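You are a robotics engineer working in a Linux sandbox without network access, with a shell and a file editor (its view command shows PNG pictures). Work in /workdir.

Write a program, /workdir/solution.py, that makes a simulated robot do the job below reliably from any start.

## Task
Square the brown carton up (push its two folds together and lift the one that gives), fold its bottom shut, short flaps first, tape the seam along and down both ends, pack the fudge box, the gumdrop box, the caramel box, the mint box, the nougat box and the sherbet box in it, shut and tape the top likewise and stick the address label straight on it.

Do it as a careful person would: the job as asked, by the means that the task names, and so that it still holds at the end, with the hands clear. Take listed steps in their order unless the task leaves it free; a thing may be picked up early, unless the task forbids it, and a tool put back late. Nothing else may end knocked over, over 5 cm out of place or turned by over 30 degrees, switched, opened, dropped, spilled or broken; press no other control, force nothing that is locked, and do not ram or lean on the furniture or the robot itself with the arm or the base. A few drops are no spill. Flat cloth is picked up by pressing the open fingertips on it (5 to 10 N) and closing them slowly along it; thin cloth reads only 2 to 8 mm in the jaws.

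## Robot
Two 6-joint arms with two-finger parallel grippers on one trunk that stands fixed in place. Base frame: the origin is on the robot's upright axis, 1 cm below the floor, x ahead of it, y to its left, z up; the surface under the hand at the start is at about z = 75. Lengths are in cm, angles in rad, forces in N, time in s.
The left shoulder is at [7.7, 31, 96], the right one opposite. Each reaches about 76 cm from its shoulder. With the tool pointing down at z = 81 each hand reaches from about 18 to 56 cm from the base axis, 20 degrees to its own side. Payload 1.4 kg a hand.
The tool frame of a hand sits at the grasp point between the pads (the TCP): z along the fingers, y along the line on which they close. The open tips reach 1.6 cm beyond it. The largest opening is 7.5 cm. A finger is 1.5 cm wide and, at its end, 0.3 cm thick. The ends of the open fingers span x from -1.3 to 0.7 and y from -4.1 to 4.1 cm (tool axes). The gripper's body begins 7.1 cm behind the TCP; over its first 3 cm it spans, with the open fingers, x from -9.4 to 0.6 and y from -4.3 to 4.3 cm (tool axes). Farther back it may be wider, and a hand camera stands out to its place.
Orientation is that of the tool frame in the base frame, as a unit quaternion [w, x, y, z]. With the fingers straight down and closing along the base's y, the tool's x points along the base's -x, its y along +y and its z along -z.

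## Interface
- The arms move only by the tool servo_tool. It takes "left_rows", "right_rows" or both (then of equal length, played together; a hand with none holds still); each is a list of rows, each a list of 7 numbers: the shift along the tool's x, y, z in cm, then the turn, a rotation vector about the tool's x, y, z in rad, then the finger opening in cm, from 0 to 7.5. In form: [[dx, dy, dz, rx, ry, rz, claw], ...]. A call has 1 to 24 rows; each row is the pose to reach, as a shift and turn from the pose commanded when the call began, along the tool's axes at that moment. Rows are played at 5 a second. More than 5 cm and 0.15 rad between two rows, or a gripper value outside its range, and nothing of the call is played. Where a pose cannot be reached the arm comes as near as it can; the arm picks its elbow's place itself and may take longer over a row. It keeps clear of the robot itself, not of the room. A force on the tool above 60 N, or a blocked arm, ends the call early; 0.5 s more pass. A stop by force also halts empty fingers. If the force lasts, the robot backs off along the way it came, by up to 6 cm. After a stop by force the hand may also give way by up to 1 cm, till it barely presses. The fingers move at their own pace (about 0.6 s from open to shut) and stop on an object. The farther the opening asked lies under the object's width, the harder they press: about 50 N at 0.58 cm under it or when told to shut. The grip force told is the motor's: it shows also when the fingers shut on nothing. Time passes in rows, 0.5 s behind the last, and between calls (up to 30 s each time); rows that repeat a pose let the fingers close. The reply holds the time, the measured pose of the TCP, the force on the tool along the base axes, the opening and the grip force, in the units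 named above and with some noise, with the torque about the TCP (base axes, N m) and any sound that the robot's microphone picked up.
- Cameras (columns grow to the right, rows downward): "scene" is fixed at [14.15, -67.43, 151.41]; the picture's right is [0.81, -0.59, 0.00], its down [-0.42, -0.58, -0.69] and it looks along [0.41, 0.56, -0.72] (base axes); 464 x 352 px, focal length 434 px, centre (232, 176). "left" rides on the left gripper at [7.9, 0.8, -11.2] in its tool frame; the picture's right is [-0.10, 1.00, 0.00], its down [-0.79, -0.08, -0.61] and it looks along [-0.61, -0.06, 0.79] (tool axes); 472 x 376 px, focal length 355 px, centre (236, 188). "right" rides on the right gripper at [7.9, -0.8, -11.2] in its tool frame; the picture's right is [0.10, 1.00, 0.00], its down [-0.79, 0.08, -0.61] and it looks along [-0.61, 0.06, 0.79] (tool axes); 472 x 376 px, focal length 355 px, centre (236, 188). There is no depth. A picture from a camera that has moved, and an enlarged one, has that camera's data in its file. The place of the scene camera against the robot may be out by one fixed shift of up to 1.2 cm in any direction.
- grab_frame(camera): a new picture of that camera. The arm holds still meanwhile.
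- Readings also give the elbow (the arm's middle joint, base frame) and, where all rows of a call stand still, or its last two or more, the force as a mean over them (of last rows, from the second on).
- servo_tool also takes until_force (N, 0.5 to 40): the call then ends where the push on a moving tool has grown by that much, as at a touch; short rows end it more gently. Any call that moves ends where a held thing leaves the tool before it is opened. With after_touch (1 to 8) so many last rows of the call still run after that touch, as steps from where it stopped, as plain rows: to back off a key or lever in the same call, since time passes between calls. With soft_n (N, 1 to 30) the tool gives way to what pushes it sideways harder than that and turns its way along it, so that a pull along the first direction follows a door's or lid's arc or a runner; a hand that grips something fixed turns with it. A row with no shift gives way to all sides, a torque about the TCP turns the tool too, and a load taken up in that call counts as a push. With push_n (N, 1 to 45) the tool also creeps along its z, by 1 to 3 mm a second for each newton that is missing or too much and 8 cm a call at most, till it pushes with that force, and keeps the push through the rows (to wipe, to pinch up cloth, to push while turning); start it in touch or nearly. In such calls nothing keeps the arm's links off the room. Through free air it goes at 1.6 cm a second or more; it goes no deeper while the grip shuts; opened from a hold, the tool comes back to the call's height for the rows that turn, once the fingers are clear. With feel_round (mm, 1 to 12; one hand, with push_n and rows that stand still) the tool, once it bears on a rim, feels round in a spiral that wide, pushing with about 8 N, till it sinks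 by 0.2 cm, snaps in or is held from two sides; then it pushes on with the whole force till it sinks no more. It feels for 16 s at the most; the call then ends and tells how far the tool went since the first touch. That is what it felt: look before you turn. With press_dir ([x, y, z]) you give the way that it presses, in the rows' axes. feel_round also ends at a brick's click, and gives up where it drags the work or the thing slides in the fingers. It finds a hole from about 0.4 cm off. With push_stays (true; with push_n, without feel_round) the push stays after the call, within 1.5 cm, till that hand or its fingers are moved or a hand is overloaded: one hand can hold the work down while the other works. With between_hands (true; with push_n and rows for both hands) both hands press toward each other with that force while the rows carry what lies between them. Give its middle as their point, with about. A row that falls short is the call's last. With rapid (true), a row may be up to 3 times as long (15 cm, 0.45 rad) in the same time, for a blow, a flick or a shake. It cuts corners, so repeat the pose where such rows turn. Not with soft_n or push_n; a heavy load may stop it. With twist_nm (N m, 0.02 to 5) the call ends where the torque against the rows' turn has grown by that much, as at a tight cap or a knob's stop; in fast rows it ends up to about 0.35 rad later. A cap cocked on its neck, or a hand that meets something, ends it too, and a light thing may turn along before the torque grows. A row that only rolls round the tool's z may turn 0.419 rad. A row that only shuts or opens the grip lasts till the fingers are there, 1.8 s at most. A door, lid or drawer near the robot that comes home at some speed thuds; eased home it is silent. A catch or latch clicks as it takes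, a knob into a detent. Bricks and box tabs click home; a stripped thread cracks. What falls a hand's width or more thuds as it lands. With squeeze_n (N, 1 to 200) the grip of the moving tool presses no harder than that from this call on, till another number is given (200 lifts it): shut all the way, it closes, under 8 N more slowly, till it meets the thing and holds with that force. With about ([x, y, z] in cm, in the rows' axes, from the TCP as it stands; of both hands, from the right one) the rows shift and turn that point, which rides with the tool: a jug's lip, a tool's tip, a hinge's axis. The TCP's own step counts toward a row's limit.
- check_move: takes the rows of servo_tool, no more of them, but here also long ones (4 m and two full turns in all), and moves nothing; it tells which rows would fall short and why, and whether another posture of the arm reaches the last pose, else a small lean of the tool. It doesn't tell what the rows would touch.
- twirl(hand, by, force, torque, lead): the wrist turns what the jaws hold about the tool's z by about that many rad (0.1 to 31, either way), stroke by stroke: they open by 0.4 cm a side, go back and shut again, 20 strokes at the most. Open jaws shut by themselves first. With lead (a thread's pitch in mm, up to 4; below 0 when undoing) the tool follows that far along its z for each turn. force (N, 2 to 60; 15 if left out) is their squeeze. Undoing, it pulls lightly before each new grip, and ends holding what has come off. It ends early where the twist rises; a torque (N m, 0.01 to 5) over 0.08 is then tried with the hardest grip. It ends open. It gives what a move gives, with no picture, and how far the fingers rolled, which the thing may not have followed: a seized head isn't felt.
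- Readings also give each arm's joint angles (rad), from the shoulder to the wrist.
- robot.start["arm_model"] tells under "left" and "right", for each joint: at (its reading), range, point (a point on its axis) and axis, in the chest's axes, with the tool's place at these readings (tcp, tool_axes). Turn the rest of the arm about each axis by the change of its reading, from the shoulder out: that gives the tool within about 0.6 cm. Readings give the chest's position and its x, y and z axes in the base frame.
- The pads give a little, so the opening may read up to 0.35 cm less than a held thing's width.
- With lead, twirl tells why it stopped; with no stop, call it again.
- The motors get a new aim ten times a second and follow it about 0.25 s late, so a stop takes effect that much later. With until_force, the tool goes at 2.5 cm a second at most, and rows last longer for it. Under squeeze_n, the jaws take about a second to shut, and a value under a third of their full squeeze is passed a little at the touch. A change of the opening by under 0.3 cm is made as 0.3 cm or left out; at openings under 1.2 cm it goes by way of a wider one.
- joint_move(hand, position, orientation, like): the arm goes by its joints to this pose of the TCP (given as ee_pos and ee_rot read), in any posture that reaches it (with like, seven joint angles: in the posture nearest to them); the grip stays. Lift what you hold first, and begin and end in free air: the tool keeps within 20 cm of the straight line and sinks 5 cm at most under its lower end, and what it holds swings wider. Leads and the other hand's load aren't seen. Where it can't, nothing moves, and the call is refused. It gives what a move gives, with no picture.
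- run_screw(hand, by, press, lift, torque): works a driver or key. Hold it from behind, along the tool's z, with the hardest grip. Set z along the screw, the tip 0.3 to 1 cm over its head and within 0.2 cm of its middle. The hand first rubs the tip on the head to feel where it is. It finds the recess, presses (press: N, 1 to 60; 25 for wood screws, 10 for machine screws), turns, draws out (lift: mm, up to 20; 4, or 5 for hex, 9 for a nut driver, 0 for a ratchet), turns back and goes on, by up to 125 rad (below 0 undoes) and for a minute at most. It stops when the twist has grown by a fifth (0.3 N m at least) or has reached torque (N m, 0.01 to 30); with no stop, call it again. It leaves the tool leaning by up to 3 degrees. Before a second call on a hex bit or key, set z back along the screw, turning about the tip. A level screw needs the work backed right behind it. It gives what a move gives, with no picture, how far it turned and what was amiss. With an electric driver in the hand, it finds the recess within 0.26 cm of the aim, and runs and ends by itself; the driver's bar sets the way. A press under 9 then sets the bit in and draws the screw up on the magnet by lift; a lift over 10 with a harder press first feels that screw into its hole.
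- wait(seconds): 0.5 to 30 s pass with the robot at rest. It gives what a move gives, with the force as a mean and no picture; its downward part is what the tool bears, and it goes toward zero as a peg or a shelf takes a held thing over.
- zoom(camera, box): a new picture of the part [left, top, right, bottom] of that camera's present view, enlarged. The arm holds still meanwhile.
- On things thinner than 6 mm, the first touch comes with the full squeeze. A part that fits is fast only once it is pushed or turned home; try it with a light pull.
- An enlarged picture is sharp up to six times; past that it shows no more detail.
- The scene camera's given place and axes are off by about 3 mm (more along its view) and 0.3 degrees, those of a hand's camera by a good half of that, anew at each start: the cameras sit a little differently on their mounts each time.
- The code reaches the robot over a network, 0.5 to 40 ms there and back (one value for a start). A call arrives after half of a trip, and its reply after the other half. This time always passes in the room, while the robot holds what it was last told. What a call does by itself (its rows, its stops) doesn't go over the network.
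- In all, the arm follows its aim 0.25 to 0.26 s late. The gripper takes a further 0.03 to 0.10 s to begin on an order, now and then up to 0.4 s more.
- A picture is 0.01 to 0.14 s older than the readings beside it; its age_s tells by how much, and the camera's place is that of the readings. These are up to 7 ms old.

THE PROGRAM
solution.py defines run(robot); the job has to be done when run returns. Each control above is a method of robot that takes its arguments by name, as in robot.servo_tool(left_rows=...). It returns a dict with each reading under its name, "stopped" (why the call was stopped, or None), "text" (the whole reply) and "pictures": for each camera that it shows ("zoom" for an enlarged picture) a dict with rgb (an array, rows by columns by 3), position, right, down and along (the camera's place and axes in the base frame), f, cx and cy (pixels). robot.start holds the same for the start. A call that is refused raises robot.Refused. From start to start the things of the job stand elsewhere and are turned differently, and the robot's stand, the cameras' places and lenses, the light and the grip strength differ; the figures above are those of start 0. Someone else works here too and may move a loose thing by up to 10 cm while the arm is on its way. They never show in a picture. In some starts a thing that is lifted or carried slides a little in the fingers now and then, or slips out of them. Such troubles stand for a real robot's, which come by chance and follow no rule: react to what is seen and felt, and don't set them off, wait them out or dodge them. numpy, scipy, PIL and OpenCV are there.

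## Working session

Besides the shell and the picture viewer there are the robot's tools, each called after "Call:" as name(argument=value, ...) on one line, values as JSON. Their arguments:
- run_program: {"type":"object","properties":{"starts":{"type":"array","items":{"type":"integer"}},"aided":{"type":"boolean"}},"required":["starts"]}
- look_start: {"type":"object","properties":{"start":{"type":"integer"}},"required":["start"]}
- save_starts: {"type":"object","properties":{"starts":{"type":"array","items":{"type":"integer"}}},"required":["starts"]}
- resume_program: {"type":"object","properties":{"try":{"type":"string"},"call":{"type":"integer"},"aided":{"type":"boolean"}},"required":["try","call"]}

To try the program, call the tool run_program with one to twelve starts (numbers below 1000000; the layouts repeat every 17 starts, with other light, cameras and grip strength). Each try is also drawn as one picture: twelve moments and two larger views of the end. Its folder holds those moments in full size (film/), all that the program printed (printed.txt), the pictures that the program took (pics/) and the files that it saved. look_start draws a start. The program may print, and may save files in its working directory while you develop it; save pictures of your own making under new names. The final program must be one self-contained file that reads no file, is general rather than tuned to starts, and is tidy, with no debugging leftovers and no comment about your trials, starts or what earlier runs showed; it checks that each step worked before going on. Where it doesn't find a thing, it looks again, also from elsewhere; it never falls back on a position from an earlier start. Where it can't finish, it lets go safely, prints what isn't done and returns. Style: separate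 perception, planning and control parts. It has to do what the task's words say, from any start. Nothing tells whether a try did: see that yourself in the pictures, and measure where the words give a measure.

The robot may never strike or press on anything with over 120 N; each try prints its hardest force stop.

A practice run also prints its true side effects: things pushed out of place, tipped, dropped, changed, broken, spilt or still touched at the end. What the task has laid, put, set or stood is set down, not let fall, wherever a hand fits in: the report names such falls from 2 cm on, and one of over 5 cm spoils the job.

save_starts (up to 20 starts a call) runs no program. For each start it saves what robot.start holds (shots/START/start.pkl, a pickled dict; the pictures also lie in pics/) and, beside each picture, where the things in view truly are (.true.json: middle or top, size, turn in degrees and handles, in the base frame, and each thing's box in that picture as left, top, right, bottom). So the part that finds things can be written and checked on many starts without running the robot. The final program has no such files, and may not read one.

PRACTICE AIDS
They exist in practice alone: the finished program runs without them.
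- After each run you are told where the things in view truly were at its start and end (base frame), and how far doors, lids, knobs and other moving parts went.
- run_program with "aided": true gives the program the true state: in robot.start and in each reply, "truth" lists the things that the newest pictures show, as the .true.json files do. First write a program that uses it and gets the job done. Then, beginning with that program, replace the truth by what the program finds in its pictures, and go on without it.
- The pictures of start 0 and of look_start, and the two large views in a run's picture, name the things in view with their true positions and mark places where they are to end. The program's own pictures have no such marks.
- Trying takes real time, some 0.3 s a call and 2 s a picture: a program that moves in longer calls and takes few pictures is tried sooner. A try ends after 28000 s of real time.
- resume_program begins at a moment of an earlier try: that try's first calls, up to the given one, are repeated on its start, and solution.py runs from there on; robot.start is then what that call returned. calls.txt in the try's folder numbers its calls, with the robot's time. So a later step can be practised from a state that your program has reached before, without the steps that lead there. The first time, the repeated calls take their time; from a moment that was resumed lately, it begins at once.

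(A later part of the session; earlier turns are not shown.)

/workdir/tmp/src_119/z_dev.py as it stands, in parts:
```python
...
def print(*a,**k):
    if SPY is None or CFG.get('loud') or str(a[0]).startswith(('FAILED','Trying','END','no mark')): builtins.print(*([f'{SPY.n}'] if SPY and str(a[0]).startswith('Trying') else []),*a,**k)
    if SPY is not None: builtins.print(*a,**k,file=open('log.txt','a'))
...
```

```bash
cd /workdir && grep -v "let_go\|draw_back\|sync" runs/122_start188/log.txt | grep -v " \. " | grep -i "nougat\|gripped\|heard\|stopped\|#" | cut -c1-170 | head -70; echo; grep -v "let_go\|draw_back\|sync" runs/122_start196/log.txt | awk '/^#12/{p=1} /^#16/{p=0} p' | cut -c1-200 | head -70
```

```text
#0 look over the  @71 24s
#1 lay the tape g @91 2s
   119 gripped [(4.61, 4.2), (5.98, 0.0)]
   135 nougat (66.5,-1.8,80) [8.2 4.5 2.9] (array([ 0.3,  0. , -0.1]), -1, [4.6, 8.3, 2.9])
   151 nougat (66.6,13.0,80) [8.2 4.6 2.9] (array([ 0.5,  0.2, -0.1]), -1, [4.6, 8.3, 2.9])
   165 nougat (60.7,12.6,81) [8.  4.5 2.8] (array([ 0.3,  0. , -0.1]), 0, [4.6, 8.3, 2.9])
   202 gripped [(4.77, 3.8), (7.48, 0.1)]
   [203] stopped in row 5 (left hand): the held thing left the tool; the commanded pose is now the measured one
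Trying again: a move was cut short (stopped in row 5 (left hand): the held thing left the tool; the commanded pose is now the measured one)
   217 nougat (61.2,12.5,83) [7.9 4.4 2.8] (array([ 0.1,  0. , -0.1]), -1, [4.6, 8.3, 2.9])
   260 gripped [(4.5, 4.7), (7.48, 0.2)]
   [261] stopped in row 4 (left hand): the held thing left the tool; the commanded pose is now the measured one
Trying again: a move was cut short (stopped in row 4 (left hand): the held thing left the tool; the commanded pose is now the measured one)
   [262] heard: crack
   276 nougat (61.3,12.2,91) [7.9 4.4 2.8] (array([ 0.2,  0. , -0.1]), 0, [4.6, 8.3, 2.9])
   312 gripped [(4.09, 5.3), (7.48, 0.1)]
   366 gripped [(4.91, 4.1), (7.48, 0.3)]
   404 gripped [(5.15, 3.1), (7.48, 0.1)]
#2 make room for  @413 20s
#3 square the car @474 4s
#4 stand it botto @494 1s
#5 fold the short @560 5s
#6 fold the long  @622 6s
   [669] heard: snap
#7 tape the botto @692 3s
#8 lay the carton @719 3s
#9 stand it on it @738 1s
#10 spread the top @762 1s
   796 gripped [(5.45, 3.9), (7.5, 0.0)]
#11 pack the fudge @806 2s
   835 gripped [(5.12, 4.4), (7.5, 0.0)]
#12 pack the gumdr @845 2s
   874 gripped [(5.13, 4.6), (7.5, 0.0)]
#13 pack the caram @884 2s
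   913 gripped [(4.61, 4.2), (7.5, 0.1)]
#14 pack the mint  @923 3s
   928 nougat (37.7,45.5,-148) [8.1 4.5 2.8] (array([-0. ,  0.3, -0.1]), -1, [4.6, 8.3, 2.9])
   960 gripped [(4.1, 5.3), (7.5, 0.1)]
#15 pack the nouga @970 3s
   1001 gripped [(4.92, 4.0), (7.5, 0.1)]
#16 pack the sherb @1011 2s
#17 fold the short @1108 10s
#18 fold the long  @1167 5s
   [1230] heard: snap, rip, snap
#19 tape the top @1253 5s
#20 stick the labe @1366 7s
#21 put the tape g @1381 1s
#22 take the hands @1384 0s

#12 pack the gumdr @792 3s
   797 caramel (57.6,44.2,14) [7.8 5.2 3.4] (array([-0.2,  0.2, -0. ]), 0, [5.2, 7.9, 3.4])
   800 . lower:4 | l tip -4.4 39.5 5.3 lag 0.1 0.2 0.3 F 0 0 0 g7.5/0
   801 . lower:4 | l tip -4.5 39.5 4.7 lag 0.2 0.3 0.5 F -2 -1 1 g7.5/0
   802 . lower:4 | l tip -4.1 40.0 4.8 lag -0.1 -0.0 0.1 F 0 1 -0 g7.5/0
   803 . lower:4 | l tip -4.6 39.6 0.6 lag 0.1 0.1 0.3 F 1 1 1 g7.5/0
   [818] stopped in row 4 (left hand): the held thing left the tool; the commanded pose is now the measured one
   823 gripped [(5.24, 4.6), (7.49, 0.1)]
   824 . take_box:11 | l tip -5.5 38.5 4.8 lag 1.1 1.1 2.0 F -0 1 -4 g5.2/5
   827 . pack_box:16 | l tip 7.3 -3.0 4.3 lag 1.1 -0.1 1.2 F -2 1 1 g5.2/5
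   828 . pack_box:19 | l tip 8.9 -3.3 2.4 lag 0.6 0.1 -0.1 F -3 -1 4 g5.2/5
   830 . pack_box:26 | l tip 5.2 -1.6 22.2 lag 0.1 0.0 0.1 F 1 -0 -1 g6.2/0
  834 see(43.4,7.7,-28) c88 N2 F-2 L-15 | T(43.4,7.4,-30) t0 c88 ft-2 lt-16
   834 in: f[ 6.9  3.8 -2.7]-0/0 g[-1.4 -3.2 -3.2]-0/3 c[ 7.5 -3.4 -2.8]-0/0
#13 pack the caram @834 3s
   839 mint (55.3,24.8,-6) [7.2 4.7 2.3] (array([-0.5,  0.3, -0.1]), 1, [4.7, 7.3, 2.3])
   844 . lower:4 | l tip 3.8 21.4 5.1 lag 0.0 0.0 0.1 F -1 -0 0 g7.5/0
   845 . lower:4 | l tip 3.9 21.4 4.6 lag 0.0 0.1 0.1 F -1 -0 2 g7.5/0
   846 . lower:4 | l tip 3.8 21.4 4.1 lag 0.1 0.1 0.1 F 0 1 3 g7.5/0
   847 . lower:4 | l tip 3.9 21.4 0.5 lag 0.1 0.1 0.1 F -3 -2 1 g7.5/0
   861 gripped [(4.71, 2.8), (7.49, 0.0)]
   862 . take_box:11 | l tip 3.4 21.1 5.5 lag 0.4 0.3 0.9 F 3 1 -3 g4.7/3
   864 . pack_box:16 | l tip -0.3 2.8 5.3 lag 0.1 0.1 0.4 F 1 -0 -1 g4.7/3
   865 . pack_box:19 | l tip -0.3 3.0 1.7 lag 0.2 -0.0 0.4 F -1 0 -1 g4.7/4
   867 . pack_box:26 | l tip -0.3 1.5 21.7 lag 0.0 0.0 0.2 F -3 1 -2 g5.7/0
  871 see(43.3,7.5,-28) c88 L-15 | T(43.4,7.4,-30) t0 c88 ft-2 lt-16
   871 in: f[ 6.9  3.8 -2.7]-0/0 g[-1.4 -3.2 -3.2]-0/3 c[ 7.5 -3.4 -2.8]-0/0 m[-1.7  3.4 -3.5]3/4
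#14 pack the mint  @871 2s
   876 nougat (32.0,41.1,44) [8.2 4.6 2.9] (array([-0.7,  0. , -0.1]), 0, [4.6, 8.4, 2.9])
   879 . lower:4 | l tip -25.9 24.8 5.4 lag 0.2 0.2 0.2 F 1 1 2 g7.5/0
   880 . lower:4 | l tip -25.8 25.0 4.8 lag 0.3 0.2 0.3 F -1 -1 2 g7.5/0
   881 . lower:4 | l tip -25.5 25.1 4.5 lag 0.1 0.2 0.2 F 0 1 2 g7.5/0
   882 . lower:4 | l tip -25.7 25.0 0.9 lag 0.1 0.2 0.1 F -1 0 2 g7.5/0
   898 gripped [(4.79, 4.6), (7.49, 0.1)]
   899 . take_box:11 | l tip -26.4 24.3 6.1 lag 0.7 0.7 0.8 F 0 1 -5 g4.8/4
   [900] heard: thud
   [900] stopped in row 19 (left hand): the held thing left the tool; the commanded pose is now the measured one
Trying again: a move was cut short (stopped in row 19 (left hand): the held thing left the tool; the commanded pose is now the measured one)
   913 nougat (43.1,4.0,-52) [8.5 4.7 3. ] (array([ 0.2,  0.1, -0.7]), 1, [4.6, 8.4, 2.9])
  916 see(43.4,7.5,-28) c88 N2 F-3 L-15 | T(43.4,7.4,-30) t0 c88 ft-2 lt-16
   916 in: f[ 6.8  3.8 -2.7]-0/0 g[-1.4 -3.2 -3.2]-0/3 c[ 7.6 -3.5 -2.9]1/0 m[-1.7  3.4 -3.5]3/4 n[ 1.3 -3.3  0.1]-23/3
#15 pack the nouga @916 5s
   921 sherbet (51.3,34.5,107) [7.4 4.9 3. ] (array([-0.4,  0.1, -0.1]), -3, [5.0, 7.6, 3.1])
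   926 . lower:4 | l tip -5.3 26.9 5.5 lag 0.0 0.1 0.1 F -2 -2 2 g7.5/0
   927 . lower:4 | l tip -5.3 27.0 4.8 lag 0.0 0.2 0.1 F -1 -1 1 g7.5/0
   928 . lower:4 | l tip -5.3 27.0 4.2 lag 0.1 0.2 0.2 F -1 1 0 g7.5/0
   929 . lower:4 | l tip -5.2 27.1 0.9 lag 0.0 0.2 0.0 F -0 1 2 g7.5/0
   941 gripped [(5.13, 5.0), (7.49, 0.1)]
   [942] stopped in row 4 (left hand): the held thing left the tool; the commanded pose is now the measured one
   942 . take_box:11 | l tip -5.2 27.1 6.9 lag 0.0 0.0 0.0 F -0 1 1 g2.2/0
Trying again: a move was cut short (stopped in row 4 (left hand): the held thing left the tool; the commanded pose is now the measured one)
   954 sherbet (50.2,35.0,104) [7.5 4.9 3.1] (array([-0.5,  0.2, -0.1]), -2, [5.0, 7.6, 3.1])
   959 . lower:4 | l tip -6.5 26.8 5.3 lag 0.1 0.1 0.2 F -0 -1 1 g7.5/0
   960 . lower:4 | l tip -6.4 26.9 4.9 lag 0.0 0.1 0.1 F -0 0 1 g7.5/0
   961 . lower:4 | l tip -6.7 26.7 4.2 lag 0.2 0.3 0.3 F -3 -4 -0 g7.5/0
   962 . lower:4 | l tip -6.4 27.0 0.9 lag 0.1 0.2 0.1 F 0 -0 1 g7.5/0
   974 gripped [(5.09, 4.2), (7.49, 0.1)]
   975 . take_box:11 | l tip -6.8 26.5 5.9 lag 0.3 0.4 0.9 F -2 -3 -4 g5.1/4
   977 . pack_box:16 | l tip 7.4 3.0 6.5 lag 0.7 0.2 0.4 F -2 -2 2 g5.0/5
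   978 . pack_box:19 | l tip 8.5 3.2 6.3 lag 0.3 0.2 -1.0 F -5 1 7 g5.0/5
   980 . pack_box:26 | l tip 3.1 1.5 22.0 lag 0.1 0.2 0.1 F -1 1 -1 g6.0/0
  984 see(43.5,7.5,-29) c89 N2 F-2 L-15 | T(43.4,7.4,-30) t0 c88 ft-2 lt-16
   984 in: f[ 6.8  3.8 -2.8]-0/0 g[-1.4 -3.2 -3.2]-0/3 c[ 7.6 -3.5 -2.9]1/0 m[-1.7  3.4 -3.5]3/4 n[ 1.3 -3.3  0.1]-23/3 s[8.1 3.8 0.6]1/0
```

```bash
cd /workdir && awk '$1>=160 && $1<=320 || /^ *\[(2[0-9][0-9]|3[01][0-9])\]/' runs/122_start188/log.txt | cut -c1-200 | head -60; sed -n 255,266p runs/122_start188/calls.txt; cat tmp/gs.py
```

```text
   165 nougat (60.7,12.6,81) [8.  4.5 2.8] (array([ 0.3,  0. , -0.1]), 0, [4.6, 8.3, 2.9])
   168 . lower:4 | l tip -25.3 12.0 5.9 lag 0.0 0.2 0.4 F -0 3 0 g7.5/0
   169 . lower:4 | l tip -25.2 12.4 5.7 lag 0.0 -0.1 0.2 F -0 -9 2 g7.5/0
   170 . lower:4 | l tip -25.3 12.0 4.9 lag 0.0 0.0 0.3 F -0 -1 -1 g7.5/0
   171 . lower:4 | l tip -25.3 11.7 1.2 lag 0.1 0.4 0.5 F -1 -3 3 g7.5/0
   202 gripped [(4.77, 3.8), (7.48, 0.1)]
   [203] stopped in row 5 (left hand): the held thing left the tool; the commanded pose is now the measured one
   203 . take_box:11 | l tip -25.4 12.1 7.5 lag 0.0 0.0 0.0 F -0 -3 0 g2.0/0
   204 . let_go:6 | l tip -25.4 12.3 7.7 lag 0.0 -0.1 -0.1 F 0 6 -0 g0.0/12
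   205 . draw_back:4 | l tip -28.1 11.6 13.1 lag -0.1 0.0 -0.2 F 1 -7 -1 g0.0/13
   206 . let_go:6 | r tip 43.1 -47.1 29.9 lag -0.0 -0.1 0.0 F 0 -1 -0 g7.5/0
   207 . draw_back:4 | r tip 41.3 -46.3 35.4 lag -0.3 0.0 -0.0 F 0 1 -3 g7.5/0
   207 sync left [ 0.   0.1 -0.4]
   217 nougat (61.2,12.5,83) [7.9 4.4 2.8] (array([ 0.1,  0. , -0.1]), -1, [4.6, 8.3, 2.9])
   217 sync right [ 0.   0.3 -0. ]
   222 . lower:4 | l tip -25.3 12.6 5.9 lag 0.1 0.0 0.3 F 0 1 1 g7.5/0
   223 . lower:4 | l tip -25.2 12.7 5.8 lag 0.2 -0.0 0.1 F -1 0 1 g7.5/0
   224 . lower:4 | l tip -25.2 12.4 4.7 lag 0.2 0.2 0.4 F -0 -2 -0 g7.5/0
   225 . lower:4 | l tip -25.1 12.7 1.6 lag 0.1 0.1 0.2 F -1 0 1 g7.5/0
   260 gripped [(4.5, 4.7), (7.48, 0.2)]
   [261] stopped in row 4 (left hand): the held thing left the tool; the commanded pose is now the measured one
   261 . take_box:11 | l tip -25.0 12.5 5.2 lag 0.0 0.0 0.0 F 0 3 -2 g4.1/12
   [262] heard: crack
   262 . let_go:6 | l tip -25.0 12.4 5.1 lag 0.0 0.0 0.1 F 0 1 -1 g4.0/5
   264 . draw_back:4 | l tip -27.9 11.8 10.2 lag 0.1 0.0 0.1 F 1 2 -0 g7.0/0
   265 . let_go:6 | r tip 42.9 -47.2 29.8 lag -0.0 -0.0 0.0 F 1 -1 0 g7.5/0
   266 . draw_back:4 | r tip 40.8 -46.3 35.2 lag -0.0 -0.1 0.1 F -1 2 -3 g7.5/0
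   266 sync left [ 0.  -0.1  0. ]
   276 nougat (61.3,12.2,91) [7.9 4.4 2.8] (array([ 0.2,  0. , -0.1]), 0, [4.6, 8.3, 2.9])
   276 sync right [-0.1  0.1  0.1]
   281 . lower:4 | l tip -25.0 13.0 5.0 lag 0.1 -0.0 0.6 F -0 5 1 g7.5/0
   282 . lower:4 | l tip -24.9 12.7 4.3 lag 0.2 0.2 1.3 F -0 3 -1 g7.5/0
   283 . lower:4 | l tip -24.8 13.3 5.8 lag 0.2 -0.2 -0.1 F 0 -8 -0 g7.5/0
   284 . lower:4 | l tip -24.7 12.7 0.9 lag 0.1 0.1 -0.0 F -2 5 4 g7.5/0
   312 gripped [(4.09, 5.3), (7.48, 0.1)]
   313 . take_box:11 | l tip -24.8 12.9 6.8 lag -0.1 0.0 0.1 F 0 -4 -1 g4.1/5
   315 . lower:4 | l tip -57.1 -13.2 3.9 lag -0.3 0.5 0.4 F 0 1 -0 g4.1/5
   316 . lower:4 | l tip -57.6 -12.4 0.9 lag -0.0 0.2 0.3 F 1 -1 0 g4.1/5
   318 . move_box:10 | l tip -57.5 -12.8 5.8 lag 0.1 0.1 0.1 F 1 0 -3 g7.5/0
255 373.3 s servo_tool
256 374.6 s servo_tool
257 375.5 s servo_tool
258 376.9 s servo_tool
259 377.6 s servo_tool
260 378.3 s servo_tool
261 379.5 s servo_tool
262 380.7 s servo_tool
263 381.6 s servo_tool
264 382.8 s servo_tool
265 383.5 s servo_tool
266 384.6 s servo_tool
import glob,re,collections,numpy as np
E=[]
for r in sorted(glob.glob('runs/1[01][0-9]_*/log.txt')):
    if int(r[5:8])<108: continue
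    L=open(r).read().split('\n'); name=None
    for i,l in enumerate(L):
        m=re.match(r'\s+\d+ (fudge|gumdrop|caramel|mint|nougat|sherbet) \(.*?\) \[.*?\] ?(.*)',l)
        if m:
            name=m[1]; w=re.findall(r'\[([\d., ]+)\]\)$',l); w=sorted(map(float,w[0].split(',')))[1] if w else np.nan
        m=re.match(r'\s+(\d+) gripped (.*)',l)
        if m:
            g=eval(m[2]); gap,f=min(g); n=int(m[1]); out='ok'; fs=[]
            for k in L[i+1:i+12]:
                if re.search(r'gripped|see\(|\) \[',k): break
                x=re.findall(r'g([\d.]+)/(\d+)',k)
                if x: fs.append(x[0][0]+'/'+x[0][1])
                x=re.match(r'\s+\[(\d+)\] stopped in row (\d+).*left the tool',k)
                if x and out=='ok': out=f'slip+{int(x[1])-n}r{x[2]}'
                if 'DEV DROP' in k and out=='ok': out='dev'
            E.append((r[5:17],n,name,w,gap,f,out,fs))
print(len(E),np.histogram([e[5] for e in E],[0,2,3,3.5,4,4.5,5,6,7,9,12,60]))
for k in 'fudge gumdrop caramel mint nougat sherbet'.split():
    e=[x for x in E if x[2]==k]; print(k,len(e),collections.Counter(x[6][:6] for x in e))
for lo,hi in ((0,3.5),(3.5,4),(4,4.5),(4.5,5.2),(5.2,60)):
    e=[x for x in E if lo<=x[5]<hi]; print(lo,hi,len(e),collections.Counter(x[6][:6] for x in e))
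for lo,hi in ((-9,-0.15),(-0.15,-0.05),(-0.05,0.03),(0.03,0.1),(0.1,9)):
    e=[x for x in E if lo<=x[4]-x[3]<hi]; print('skew',lo,hi,len(e),collections.Counter(x[6][:6] for x in e),'hi',sum(max([int(y.split('/')[1]) for y in x[7][:3]]+[x[5]])>8 for x in e))
for x in E:
    if x[6] not in('ok','dev') and int(x[0][:3])>=113: print(*x[:7],*x[7][:2])
```

```bash
cd /workdir && sed -n '/^class BoxHandler/,/^class GunHandler/p' src/j_job.py | cut -c1-220
```

```text
class BoxHandler(Worker):
    """Moves the boxes of sweets."""
    BEAR = 3.5      # how hard a fingertip presses on a box: it is of thin card

    def room_round(self, box):
        """The light carton gets a wide berth, as a mere brush would shift it or bend a flap."""
        carton = self.place.carton
        return self.room(box, carton).plus(carton.blocks(), spare=0 if carton.lying else 1.8)

    def take_box(self, name, hand, pick):
        """A box that keeps slipping out is gripped harder."""
        hands, box = self.hands, self.place.boxes[name]
        self.hover_alone(hand, shift(z=6) @ pick, OPEN)
        if not self.eyes.still_there(self.eyes.view(hand), box, lambda view: like_box(view, name, box.place)):
            raise Trouble(f'the {name} box has been moved')
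        if hands.lower(hand, pick, [4.8, 4.1, 3.6, 0]) > 1.3:
            raise Trouble(f'a finger has come down on the {name} box')
        if not hands.grip_gently(hand, (box.width_in(pick), np.median(box.size)), GENTLE + np.clip(self.slips[name] - 1, 0.3, 2)):
            raise Trouble(f'the fingers do not meet the {name} box')
        self.slips[name] += 1
        hands.move(**{hand: shift(z=6) @ pick}, step=1.2)
        if not -1 < hands.opening(hand) - box.size[1] < 1.4:
            hands.move(**{hand: pick}, step=1.2)
            raise Trouble(f'the {name} box is not well in the hand')

    @contextlib.contextmanager
    def carrying_box(self, name, hand, pick, load):
        """After trouble on the way the box is put back or, if it has slipped out, expected under the hand."""
        hands, box = self.hands, self.place.boxes[name]
        self.take_box(name, hand, pick)
        hands.load[hand] = load
        try:
            yield
            self.slips[name] -= 1
        except Trouble:
            with contextlib.suppress(Trouble):
                if hands.holds(hand):
                    hands.travel(hand, shift(z=5) @ pick, self.room(box), step=3)
                    hands.lower(hand, pick, [3.5, 0])
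            x, y, _ = place_of(hands.tool(hand))
            self.place.boxes[name] = self.eyes.lose(replace(box, x=x, y=y, table=self.place.table))
            raise
        finally:
            hands.load[hand] = None

    def move_box(self, name, hand, goals, merits):
        hands, place, box = self.hands, self.place, self.place.boxes[name]
        room = self.room_round(box)
        index, pick, put = plan_transfer(hands.arm[hand], box, goals, merits, room, room, OPEN, neat=False)
        with self.carrying_box(name, hand, pick, box_load(box, inverse(put) @ goals[index])):
            hands.travel(hand, shift(z=5) @ put, self.room(box), step=3)
            if hands.lower(hand, put, [3.5, 0]) > 1.5:
                raise Trouble(f'something lies where the {name} box is to go')
        place.boxes[name] = box.set_at(goals[index])
        hands.grip(**{hand: OPEN})
        hands.move(**{hand: shift(z=5) @ put})

    def tip_box(self, name, spots, merits):
        """A box on edge is set down leaning, and sinks flat as the fingers slide off it."""
        hands, place, box = self.hands, self.place, self.place.boxes[name]
        room, goals, release = self.room_round(box), spots @ box.leaning(), box.size[1] + 1.2
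        self.tried[name, 'tip'] += 1
        index, pick, put = plan_transfer(hands.arm['left'], box, goals, merits, room, room, release, neat=False)
        with self.carrying_box(name, 'left', pick, box_load(box, inverse(put) @ goals[index])):
            hands.travel('left', shift(z=5) @ put, self.room(box), step=3)
            hands.lower('left', put, [3.5, 0])
        place.boxes[name] = self.eyes.lose(replace(box.set_at(spots[index]), shape=tuple(sorted(box.shape, reverse=True))))
        hands.grip(left=release)
        hands.insist(left=pose([3.5 * goals[index, :3, 2], 4 * goals[index, :3, 2] + 3 * UP]) @ put)

    def nudge_box(self, name):
        self.place.boxes[name] = self.nudge(*plan_box_nudge(self.hands.arm, self.place.boxes[name], self.place))

    def drag_box(self, name):
        hands, box = self.hands, self.place.boxes[name]
        hand, goal, (hover, *tools, clear) = plan_drag(hands.arm, box, self.place)
        self.hover_alone(hand, hover, 0)
        tools = pose(place_of(hover - hands.tool(hand))) @ np.array(tools)
        hands.move(**{hand: [tools[0], hands.pressing(hand, tools[0], -self.BEAR * UP)]}, step=0.8)
        self.place.boxes[name] = goal
        hands.move(**{hand: hands.pressing(hand, tools[1:], self.BEAR * (0.4 * unit(goal.place - box.place) - UP))}, step=0.8)
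        hands.move(**{hand: [tools[-1], clear]}, step=1.2)

    def tow_box(self, name):
        hands, box = self.hands, self.place.boxes[name]
        hand, goal, (hover, pick, *tools, clear) = plan_tow(hands.arm, box, self.place)
        self.hover_alone(hand, hover, OPEN)
        if hands.lower(hand, pick, [3.6, 0]) > 1.3 or not hands.grip_gently(hand, (box.width_in(pick), box.size[1]), trials=0):
            raise Trouble(f'the fingers do not catch the {name} box')
        hands.move(**{hand: tools}, step=0.8)
        self.place.boxes[name] = goal
        hands.grip(**{hand: OPEN})
        hands.move(**{hand: clear})

    def needs_tipping(self, name):
        return self.place.boxes[name].on_edge and self.tried[name, 'tip'] < 3

    def park_box(self, name, busy):
        box = self.place.boxes[name]
        spots = free_spots(self.hands.arm['left'], box, self.place, busy, self.packing_room(box))
        if self.needs_tipping(name):
            with contextlib.suppress(NoWay):
                return self.tip_box(name, *spots)
        self.move_box(name, 'left', *spots)

    def fetch_box(self, name, busy):
        """Bring a box to where the left hand reaches it well or, failing that, a stage nearer.

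        The easiest way is taken; one that has been tried on this box before counts for less.
        """
        arms, place, box = self.hands.arm, self.place, self.eyes.look_at_box(name)
        ways = {'left': lambda: self.park_box(name, busy),
                'right': lambda: self.move_box(name, 'right', *handover_spots(box, place.carton)),
                'drag': lambda: self.drag_box(name),
                'tow': lambda: self.tow_box(name),
                'nudge': lambda: self.nudge_box(name)}
        ease = {**rate_hands(arms, box, place, self.room_round(box)), 'drag': 0.03, 'tow': -0.3, 'nudge': -0.4}
        for way in sorted(ease, key=lambda way: {'drag': 0.35, 'tow': 0.15}.get(way, 0.07) * self.tried[name, way] - ease[way]):
            self.tried[name, way] += 1
            with contextlib.suppress(NoWay):
                return ways[way]()
            self.tried[name, way] -= 1
        raise NoWay(f'there is no way to get at the {name} box')

    def packing_room(self, box):
        """The room in which the box will be picked up for packing."""
        return self.room(box, self.place.carton).plus(self.packing_spot.blocks(), spare=3.5)

    def lies_well(self, name, busy):
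        box = self.place.boxes[name]
        grasps, comfort = rate_picks(self.hands.arm['left'], box, self.packing_room(box), neat=False)
        steep = grasps[:, 2, 2] < -cos(50)
        clear = distance_to([box], busy).min() > 0 or norm(busy - box.place).min() > 3.7
        return clear and box.table < self.place.table + CARD and not self.needs_tipping(name) and (comfort[steep] > 0.05).any()

    def gather_boxes(self):
        """Take the boxes off the ground that the carton will need, and bring them within the left hand's reach."""
        place, goal = self.place, plan_squaring_spot(self.place, self.spot)
        ways = [place.carton.moved_to(blend(place.carton.frame, goal.frame, part)) for part in (0, 0.3, 0.6, 1)]
        busy = busy_ground(*((way, (-21, 21), (-14.5, 14.5)) for way in ways[1:]), *((way, (-25, -21), (-5, 3)) for way in ways),
                           (goal, (-25, 5), (-16, 16)), (goal, (-31, -25), (-6, 6)), (self.spot, (-21, 19), (-14, 14)),
                           (plan_rolling_spot(place, self.spot), (-14, 14), (-26, 11)), self.packing_area())
        for name in 2 * sorted(BOXES, key=lambda name: norm(place.boxes[name].place - place_of(self.hands.arm['left'].base))):
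            self.until(lambda: self.lies_well(name, busy), lambda: self.fetch_box(name, busy), self.eyes.check_boxes, tries=20)

    def packing_area(self):
        return self.packing_spot, (-20, 19), (-14, 11)


class GunHandler(Worker):
```

```bash
cd /workdir && sed -i "s#runs/1\[01\]\[0-9\]_\*#runs/1[012][0-9]_*#; s/if int(r\[5:8\])<108: continue/if int(r[5:8])<108 or int(r[5:8]) in (120,121): continue/" tmp/gs.py && cat >> tmp/gs.py <<'E'
print('--- steps')
for x in E:
    if x[6]=='ok' and x[7] and (max(int(y.split('/')[1]) for y in x[7][:3])>8 or min(float(y.split('/')[0]) for y in x[7][:3])<x[4]-0.12): print(*x[:7],*x[7][:4])
E
python tmp/gs.py | cut -c1-150; grep -l "broken" runs/*/printed.txt 2>/dev/null | head; grep -c "crack" runs/1[12]*/log.txt | grep -v ":0"
```

```text
1107 (array([ 49,  31, 112, 261, 288, 224, 113,   8,   6,   0,  15]), array([ 0. ,  2. ,  3. ,  3.5,  4. ,  4.5,  5. ,  6. ,  7. ,  9. , 12. ,
       60. ]))
fudge 192 Counter({'ok': 171, 'slip+1': 12, 'slip+2': 9})
gumdrop 163 Counter({'ok': 151, 'slip+1': 5, 'slip+2': 5, 'dev': 1, 'slip+4': 1})
caramel 172 Counter({'ok': 161, 'slip+1': 8, 'slip+2': 2, 'dev': 1})
mint 182 Counter({'ok': 175, 'slip+1': 4, 'slip+2': 3})
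nougat 230 Counter({'ok': 199, 'slip+1': 24, 'slip+2': 7})
sherbet 168 Counter({'ok': 153, 'slip+1': 12, 'slip+2': 2, 'slip+4': 1})
0 3.5 192 Counter({'ok': 168, 'slip+1': 19, 'slip+2': 4, 'dev': 1})
3.5 4 261 Counter({'ok': 232, 'slip+1': 22, 'slip+2': 6, 'slip+4': 1})
4 4.5 288 Counter({'ok': 262, 'slip+1': 15, 'slip+2': 11})
4.5 5.2 282 Counter({'ok': 266, 'slip+1': 7, 'slip+2': 7, 'slip+4': 1, 'dev': 1})
5.2 60 84 Counter({'ok': 82, 'slip+1': 2})
skew -9 -0.15 122 Counter({'ok': 112, 'slip+1': 7, 'slip+2': 3}) hi 15
skew -0.15 -0.05 316 Counter({'ok': 299, 'slip+1': 11, 'slip+2': 6}) hi 7
skew -0.05 0.03 492 Counter({'ok': 466, 'slip+1': 15, 'slip+2': 9, 'dev': 2}) hi 9
skew 0.03 0.1 98 Counter({'ok': 83, 'slip+1': 9, 'slip+2': 5, 'slip+4': 1}) hi 8
skew 0.1 9 75 Counter({'ok': 48, 'slip+1': 21, 'slip+2': 5, 'slip+4': 1}) hi 8
113_start120 190 nougat 4.6 4.8 4.0 slip+1r5 1.4/0 0.0/13
113_start120 343 sherbet 5.0 4.91 4.6 slip+2r8 4.9/5 0.0/46
113_start120 915 gumdrop 5.2 5.19 3.1 slip+2r5 5.2/3 0.0/4
113_start120 993 gumdrop 5.2 5.03 4.5 slip+1r5 3.8/0 2.8/0
113_start130 346 caramel 4.8 4.71 4.3 slip+1r6 1.4/0 0.0/6
113_start133 257 nougat 4.1 4.32 3.7 slip+1r3 4.0/6 4.0/5
113_start140 114 fudge 5.4 5.35 3.9 slip+2r6 5.3/4 0.0/13
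113_start142 166 fudge 4.8 4.74 4.4 slip+1r5 2.9/0 1.7/0
113_start142 1003 mint 4.2 4.14 4.2 slip+1r5 1.1/0 0.0/6
113_start146 316 nougat 4.6 5.04 3.0 slip+1r5 2.3/0 0.6/0
115_start133 288 nougat 4.1 3.08 3.5 slip+1r3 2.7/3 2.7/2
115_start133 353 nougat 4.1 3.02 4.2 slip+1r3 2.6/1 0.5/0
115_start140 114 fudge 5.4 5.35 4.3 slip+2r2 5.4/0 0.0/42
115_start151 677 gumdrop 5.2 5.16 3.5 slip+1r5 4.4/0 3.2/0
115_start151 713 gumdrop 5.2 5.16 3.3 slip+2r1 4.8/0 0.0/10
116_start161 117 gumdrop 5.4 5.38 5.0 slip+2r5 5.4/5 0.0/17
116_start162 683 fudge 5.5 5.54 3.3 slip+1r3 5.3/16 5.3/7
116_start165 314 caramel 5.0 5.14 3.4 slip+1r4 5.0/6 5.0/6
116_start166 278 sherbet 4.6 4.8 4.5 slip+4r3 4.8/3 4.8/4
116_start166 853 nougat 4.2 4.42 2.7 slip+1r4 1.6/0 0.0/0
116_start166 886 nougat 4.2 4.37 2.8 slip+1r4 4.2/7 4.2/7
117_start170 294 nougat 4.5 4.37 3.9 slip+1r18 3.4/0 2.5/0
117_start171 243 nougat 4.6 4.96 2.8 slip+1r3 4.4/3 4.5/7
117_start171 290 nougat 4.6 4.53 3.9 slip+1r5 3.0/0 2.1/0
117_start176 118 gumdrop 4.6 4.6 4.4 slip+1r5 1.5/0 0.1/0
117_start177 263 nougat 4.6 4.75 3.7 slip+2r18 4.8/4 0.0/39
117_start177 1090 sherbet 5.0 4.98 3.2 slip+1r5 4.3/0 3.1/0
117_start178 405 nougat 4.8 4.74 4.2 slip+1r5 1.8/0 7.5/0
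117_start178 907 gumdrop 5.4 5.37 3.7 slip+1r5 4.2/0 3.1/0
117_start179 191 caramel 5.2 5.25 4.4 slip+2r1 4.9/0 0.0/27
117_start180 279 nougat 4.6 4.83 3.9 slip+1r5 2.9/0 0.1/0
117_start180 318 nougat 4.6 4.67 3.5 slip+2r1 4.6/0 0.0/0
117_start180 1001 sherbet 5.0 5.21 4.2 slip+1r5 2.3/0 1.1/0
117_start180 1039 sherbet 5.0 5.02 4.4 slip+2r1 5.0/0 0.0/24
117_start181 196 nougat 4.2 4.12 4.5 slip+2r2 4.0/0 0.0/18
117_start181 870 caramel 4.8 4.75 3.8 slip+1r5 3.1/0 2.2/0
118_start142 117 gumdrop 4.6 4.59 3.9 slip+2r9 4.6/5 0.0/42
118_start142 250 nougat 4.1 4.02 3.7 slip+1r5 2.8/0 1.9/0
118_start142 362 mint 4.2 4.32 4.2 slip+2r12 4.3/5 0.0/0
118_start171 268 nougat 4.6 4.93 3.1 slip+1r3 4.5/2 4.5/7
118_start171 316 nougat 4.6 4.68 3.4 slip+1r4 4.4/7 4.4/7
118_start171 443 sherbet 5.0 5.67 4.5 slip+1r3 3.7/0 1.9/0
118_start171 500 sherbet 5.0 5.08 3.4 slip+1r3 4.9/7 4.9/7
118_start173 811 nougat 4.3 4.36 4.3 slip+2r6 4.4/4 0.0/0
118_start179 396 mint 4.7 4.69 4.6 slip+1r5 1.9/0 0.4/0
118_start179 1136 sherbet 5.0 5.0 3.6 slip+1r5 2.8/0 1.3/0
118_start182 339 caramel 5.0 5.26 3.9 slip+1r5 5.0/6 5.0/6
118_start182 381 caramel 5.0 5.18 4.6 slip+1r5 2.6/0 1.4/0
119_start142 292 mint 4.2 4.38 4.2 slip+2r13 4.4/4 0.0/0
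119_start142 896 sherbet 4.4 4.59 3.3 slip+1r5 3.3/0 2.3/0
119_start142 932 sherbet 4.4 4.41 3.7 slip+1r5 3.2/0 2.2/0
119_start142 968 sherbet 4.4 4.41 3.4 slip+1r5 2.5/0 1.4/0
119_start171 347 sherbet 5.0 0.0 45.2 slip+1r3 4.9/7 4.9/7
119_start171 832 fudge 5.4 5.49 4.1 slip+1r4 5.2/13 5.2/7
119_start171 867 fudge 5.4 5.3 3.8 slip+1r5 4.1/0 3.2/0
119_start171 903 fudge 5.4 5.3 4.2 slip+2r7 5.3/4 0.0/46
119_start171 944 fudge 5.4 5.3 4.0 slip+2r4 5.3/4 0.0/26
119_start171 987 fudge 5.4 5.49 3.7 slip+1r4 4.2/0 3.1/0
119_start171 1025 fudge 5.4 5.33 3.8 slip+1r5 2.8/0 1.6/0
119_start171 1059 fudge 5.4 5.36 3.7 slip+1r5 4.3/0 3.4/0
119_start171 1099 fudge 5.4 5.42 4.1 slip+1r4 5.2/7 5.2/6
119_start173 567 fudge 5.1 5.05 4.1 slip+2r10 5.0/4 0.0/38
119_start188 190 nougat 4.6 4.75 3.3 slip+1r3 4.5/10 1.4/0
119_start191 365 caramel 5.2 5.25 2.8 slip+1r5 4.2/0 3.0/0
119_start193 674 fudge 4.8 4.79 4.5 slip+2r1 4.5/0 0.0/5
119_start194 305 nougat 4.6 4.68 4.3 slip+2r8 4.7/4 0.0/36
119_start195 1001 caramel 5.4 5.57 3.0 slip+1r5 3.9/0 2.9/0
122_start171 345 sherbet 5.0 5.02 3.6 slip+1r19 2.6/0 1.6/0
122_start171 1078 mint 4.7 4.65 4.0 slip+1r4 3.7/0 2.8/0
122_start173 164 fudge 5.1 4.92 4.9 slip+2r6 4.9/5 0.0/42
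122_start188 202 nougat 4.6 4.77 3.8 slip+1r5 2.0/0 0.0/12
122_start188 260 nougat 4.6 4.5 4.7 slip+1r4 4.1/12 4.0/5
122_start194 789 gumdrop 5.2 5.3 3.7 slip+4r12 5.3/3 3.6/0
122_start194 877 mint 4.7 4.8 3.9 slip+2r13 4.8/4 0.0/23
122_start196 898 nougat 4.6 4.79 4.6 slip+2r19 4.8/4 0.0/29
122_start196 941 sherbet 5.0 5.13 5.0 slip+1r4 2.2/0 1.0/0
--- steps
108_start126 176 fudge 5.4 5.41 3.8 ok 5.2/6 5.2/6 5.2/6 7.5/0
108_start131 279 caramel 5.0 5.14 3.0 ok 5.0/6 5.0/6 5.0/6 7.5/0
112_start136 858 mint 4.6 4.63 4.3 ok 4.5/7 4.5/7 4.5/5 7.5/0
112_start139 691 nougat 4.3 4.39 4.4 ok 4.4/3 4.4/2 4.2/6 5.3/0
113_start120 426 gumdrop 5.2 5.34 4.8 ok 5.0/6 5.0/6 5.0/7 5.0/7
113_start120 1071 caramel 5.2 5.3 3.7 ok 5.0/6 5.0/5 5.0/6 6.0/0
113_start148 293 caramel 5.0 5.14 3.6 ok 5.0/5 5.0/6 5.0/5 5.0/4
115_start140 1106 caramel 5.2 5.34 3.5 ok 5.2/5 5.2/4 5.2/4 6.2/0
116_start161 1000 mint 4.9 5.05 4.0 ok 5.0/4 5.0/4 4.8/4 5.8/0
116_start165 350 caramel 5.0 5.14 3.9 ok 5.0/3 5.0/3 5.0/3 7.5/0
116_start167 711 caramel 4.7 4.88 3.9 ok 4.6/7 4.6/5 4.7/6 5.7/0
117_start171 333 nougat 4.6 4.59 3.2 ok 4.4/7 4.4/7 4.4/7 7.5/0
117_start171 451 sherbet 5.0 5.05 3.4 ok 4.9/6 7.5/0
117_start174 590 nougat 4.6 4.93 3.4 ok 4.7/7 4.7/8 4.7/8 7.5/0
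118_start171 359 nougat 4.6 4.59 3.9 ok 4.4/7 4.4/7 4.5/6 7.5/0
118_start184 935 sherbet 4.5 4.69 3.7 ok 4.7/3 4.7/3 4.5/17 5.5/0
119_start171 199 nougat 4.6 5.05 4.3 ok 4.5/7 7.5/0
122_start171 243 nougat 4.6 4.84 3.6 ok 4.5/6 4.5/6 4.5/6 7.5/0
122_start173 816 nougat 4.3 4.36 2.9 ok 4.4/3 4.4/3 4.0/17 5.0/0
122_start194 145 fudge 5.4 5.95 3.6 ok 5.6/5 7.5/0
122_start197 244 caramel 5.2 5.36 4.3 ok 5.4/5 5.4/5 5.2/4 7.5/0
runs/113_start120/log.txt:1
runs/119_start188/log.txt:1
runs/120_start104/log.txt:2
runs/120_start3/log.txt:1
runs/122_start188/log.txt:1
```

```bash
cd /workdir && grep -v "let_go\|draw_back" runs/122_start173/log.txt | awk '/^#19/{p=1} p' | cut -c1-200 | head -70; sed -n '/^class Labeller/,/^class Job/p' src/j_job.py | cut -c1-220
```

```text
#19 tape the top @1083 4s
  1088 see(45.6,-10.7,-35) c91 N90 R92 F90 L85 | T(45.6,-10.7,-35) t0 c88 bt90 ft90 lt90 rt90
   1093 label (70.0,-21.7,-13.8) b0 (array([ 70. , -21.7,  82.5]), -14.0, [82.3, 82.4])
   1097 . take_between_tips:11 | l tip -0.1 9.2 6.7 lag 0.1 -0.3 0.1 F 4 3 -1 g0.0/37 | r tip -0.1 -9.0 6.7 lag 0.1 0.1 0.1 F -2 -2 0 g0.0/40
   1098 . shift_standing:6 | l tip -5.0 8.2 6.8 lag -1.8 -3.9 0.9 F 4 10 -2 g0.0/37 | r tip -5.2 -9.6 6.9 lag 0.8 1.0 0.5 F 1 -10 0 g0.0/40
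   1099 . shift_standing:9 | l tip -0.0 8.9 6.8 lag -1.9 -4.0 0.9 F 3 11 -0 g0.0/36 | r tip -0.1 -8.9 6.9 lag 0.8 1.0 0.5 F 2 -11 1 g0.0/40
   1100 . shift_standing:10 | l tip -0.4 11.9 6.7 lag 0.2 -0.1 0.1 F -4 -2 0 g0.0/36 | r tip -0.2 -11.8 6.7 lag 0.1 0.1 0.2 F -0 1 -1 g0.0/40
  1107 see(41.1,-8.3,-35) c91 N90 R92 F90 L85 | T(41.1,-8.3,-35) t0 c88 bt90 ft90 lt90 rt90
   1111 . take_between_tips:11 | l tip 8.4 9.2 6.5 lag 0.1 -0.4 0.3 F 3 2 -2 g0.0/37 | r tip -8.5 -8.9 6.9 lag 0.1 0.1 -0.1 F -1 -2 1 g0.0/42
   1112 . shift_standing:6 | l tip 9.1 7.6 6.5 lag -0.0 -0.4 0.2 F -5 -0 1 g0.0/37 | r tip -9.3 -7.6 7.0 lag 0.2 0.1 -0.2 F 1 -1 2 g0.0/42
   1113 . shift_standing:9 | l tip 8.4 8.7 6.5 lag -0.0 -0.2 0.2 F -6 -2 2 g0.0/36 | r tip -8.5 -8.9 6.9 lag 0.2 0.1 -0.0 F 1 -0 0 g0.0/42
   1114 . shift_standing:10 | l tip 8.7 12.1 6.7 lag -0.0 -0.1 0.1 F -5 -3 1 g0.0/37 | r tip -8.8 -12.2 6.6 lag 0.1 0.2 0.2 F -1 1 -2 g0.0/41
  1121 see(41.3,-8.7,-47) c91 N90 R92 F90 L85 | T(41.4,-8.6,-47) t0 c88 bt90 ft90 lt90 rt90
   1125 . take_between_tips:11 | l tip -8.5 9.0 6.6 lag 0.0 -0.1 0.2 F 3 4 -1 g0.0/36 | r tip 8.5 -8.9 6.9 lag -0.1 0.1 -0.1 F -0 -1 1 g0.0/38
   1126 . shift_standing:6 | l tip -9.1 8.1 6.7 lag 0.0 -0.2 0.2 F 2 3 -3 g0.0/36 | r tip 9.0 -8.2 6.8 lag -0.2 0.1 0.0 F -1 -0 -1 g0.0/38
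   1127 . shift_standing:9 | l tip -8.4 8.8 6.7 lag -0.1 -0.2 0.2 F 1 4 -1 g0.0/36 | r tip 8.4 -8.8 6.8 lag -0.0 0.1 0.1 F -0 -1 -0 g0.0/38
   1128 . shift_standing:10 | l tip -8.7 12.0 6.9 lag 0.1 -0.1 -0.1 F -2 -3 1 g0.0/37 | r tip 8.6 -11.9 6.6 lag 0.1 0.1 0.3 F -0 2 -3 g0.0/38
  1135 see(40.9,-8.7,-39) c91 N90 R92 F90 L85 | T(41.0,-8.6,-39) t0 c88 bt90 ft90 lt90 rt90
Trying again: there is no way to bring the label onto the carton
  1144 see(40.9,-8.6,-39) c91 N90 R92 F90 L85 | T(41.0,-8.6,-39) t0 c88 bt90 ft90 lt90 rt90
   1149 label (70.0,-21.6,-13.9) b0 (array([ 70. , -21.7,  82.5]), -14.0, [82.3, 82.4])
   1154 . take_label:7 | r tip 27.6 5.7 7.4 lag 0.0 0.0 0.1 F -3 -2 2 g4.0/0
   1157 . take_label:11 | r tip 29.6 6.6 16.9 lag 0.1 0.2 0.1 F 0 0 -2 g0.0/51
  1160 see(40.9,-8.6,-39) c91 N90 R92 F90 L85 | T(41.0,-8.6,-39) t0 c88 bt90 ft90 lt90 rt90
   [1161] right hand out of reach, approached as far as the arm can: row 19 (row 19: the arm would meet the other arm; short by 2.9 cm and 0.07 rad)
Trying again: the right arm fell short of its goal
   [1162] left hand out of reach, approached as far as the arm can: row 1 (row 1: the arm would meet the other arm; short by 0.5 cm and 0.017 rad)
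   1166 sync left [ 0.  -0.1 -0.3]
   1169 sync right [-4.7  4.9  0.6]
  1174 see(40.9,-8.7,-39) c91 N90 R92 F90 L85 | T(41.0,-8.6,-39) t0 c88 bt90 ft90 lt90 rt90
Trying again: the label is not to be seen
FAILED stick the label on 1194 Trouble('the label is not to be seen') look_for:2326 < look_at_label:2386 < g:3595 < g:3629 < stick_label:3446
   1195 end T(41.0,-8.6,-39) t0 c88 bt90 ft90 lt90 rt90
class Labeller(Erector):
    """Sticks the label on the carton's top. Its glue takes only where it is pressed."""
    DAB = 8

    def take_label(self, pick):
        hands, label = self.hands, self.place.label
        hands.grip(right=4)
        hands.travel('right', pose(label.way(-4.5, 0, 0)) @ pick, self.room())
        if not self.eyes.still_there(self.eyes.close_up(place_of(label.face), 30), label, lambda view: like_paper(view, label)):
            raise Trouble('the label has been moved')
        for pinch in pose(label.way([0, -0.4, -0.8], 0, 0)) @ pick:
            hands.move(right=pinch, step=1)
            hands.pinch('right')
            hands.wait(0.5)
            if hands.opening('right') < 0.2:
                return hands.move(right=peeling(label, pinch, [2, 4, 6, 9.5]), step=0.6)
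            hands.grip(right=4)
        raise Trouble('the fingers catch on the label feeder')

    def lay_label(self, goal, put):
        """Unroll it from its far end; gives it as it lies, and the pinch.

        It is looked at just before its middle touches and sticks, and laid anew if it is askew.
        """
        hands, tilt = self.hands, np.degrees(np.arccos(abs(put[2, 1])))
        touching = (LABEL_FREE - Label.LENGTH / 2) * sin(tilt)
        heights = [8.5, *np.linspace(6.2, touching + 0.8, 5)]
        self.give_way('left', [put])
        hands.travel('right', peeling(goal, put, heights[0] + 2), self.room().plus(self.place.carton.blocks(), spare=5), step=3)
        for tries_left in (3, 2, 1, 0):
            hands.move(right=peeling(goal, put, heights), step=0.6)
            label = goal
            with contextlib.suppress(Trouble):
                label = self.eyes.look_at_laid_label(replace(goal, height=goal.height + 0.5, bent=tilt))
            if label.is_near(goal, 1, 2.5) or not tries_left:
                break
            hands.move(right=peeling(goal, put, heights[::-1]), step=0.6)
            put = righted(hands.arm['right'], put, label, goal)
        hands.move(right=peeling(goal, put, 1), step=0.6)
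        return goal.moved_to(label.frame), put

    def moved_with_carton(self, goal):
        """The label's goal, followed up if the arm has brushed the carton on its way to the feeder."""
        before = self.place.carton
        with contextlib.suppress(Trouble):
            if not self.eyes.look_at_carton(['left']).is_near(before, 0.8, 2.5):
                return goal.moved_to(self.place.carton.frame @ inverse(before.frame) @ goal.frame)
        self.place.carton = before
        return goal

    def stick_label(self):
        hands = self.hands
        self.eyes.look_at_carton()
        self.eyes.look_at_label()
        try:
            planned, pick, put, pin = plan_labelling(hands.arm, self.place)
        except NoWay:
            self.set_on_spot(self.top_spot.moved_to(self.top_spot.frame @ shift(-4)))
            raise
        self.take_label(pick)
        goal = self.moved_with_carton(planned)
        label, pinch = self.lay_label(goal, righted(hands.arm['right'], put, planned, goal))
        self.hold_down('left', fingertip_at(label.point(LABEL_PIN, 0, label.height), pin), 8, 0, 4)
        hands.gap['right'], hands.pinching['right'] = 1.4, False
        tools = [blend(pinch, pose(place_of(pinch), put[:3, :3]), part) for part in (0, 0, 0, 0.6, 1, 1)]
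        hands.move(right=pose(label.way([0, 0, 0, -2, -4, -4], 0, [1.3, 1.5, 1.5, 1.8, 2.5, 5])) @ tools, step=0.5)
        self.lift_off('left', 4)
        self.clear_hands()
        return self.eyes.look_at_laid_label(label)

    def steady_carton(self, hand, others):
        """Hold it by a corner, out of the way of the other hand's poses: on a slippery table, dabs would make it creep."""
        arms, carton = self.hands.arm, self.place.carton
        corner = carton.point(SIDE[hand] * (carton.length / 2 - 1.5), -6, carton.top)
        with contextlib.suppress(NoWay):
            hold = plan_hold(arms[hand], corner, replace(self.room(carton), balls=arms[OTHER[hand]].swept(others)), 11, 4)
            self.hold_down(hand, hold, 11, 0, 4)

    def press_label_on(self, label):
        """Dab it all over, away from where it already sticks and from its middle line outward; strokes would drag the carton."""
        hands = self.hands
        hand, tool = plan_dabbing(hands.arm, self.place, label, self.DAB)
        tools = np.concatenate([fingertip_at(label.point(way * np.linspace(5.1, -5.1, 10), across, label.height), tool)
                                for across, way in zip((0, 1.1, 2.2, 3.2, -1.1, -2.2, -3.2), itertools.cycle((1, -1)))])
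        above, pressed = shift(z=2) @ tools, hands.pressing(hand, tools, -self.DAB * UP)
        self.clear_hands()
        self.steady_carton(OTHER[hand], [*above[::3], *pressed[::3]])
        hands.grip(**{hand: 0})
        hands.travel(hand, fingertip_at(label.point(LABEL_PIN, 0, label.height + 4), tool), self.room())
        hands.move(**{hand: np.stack([above, tools, pressed, pressed, pressed, tools, above], 1)}, step=1.4)
        hands.draw_back(hand, 4, UP)
        self.lift_off(OTHER[hand], 4)

    def label(self):
        label = self.persist(self.stick_label)
        on_carton = inverse(self.place.carton.frame) @ label.frame
        for _ in range(2):
            self.persist(lambda: self.press_label_on(label))
            carton, dabbed = self.eyes.look_at_carton(label=label), label
            label = self.eyes.look_at_laid_label(label.moved_to(carton.frame @ on_carton))
            if label.is_near(dabbed, 1.5, 8):
                break
        if abs(wrap(label.yaw - carton.yaw, 180)) > 6:
            raise Trouble('the label is askew')


class Job(Folder, Packer, Taper, Labeller):
```

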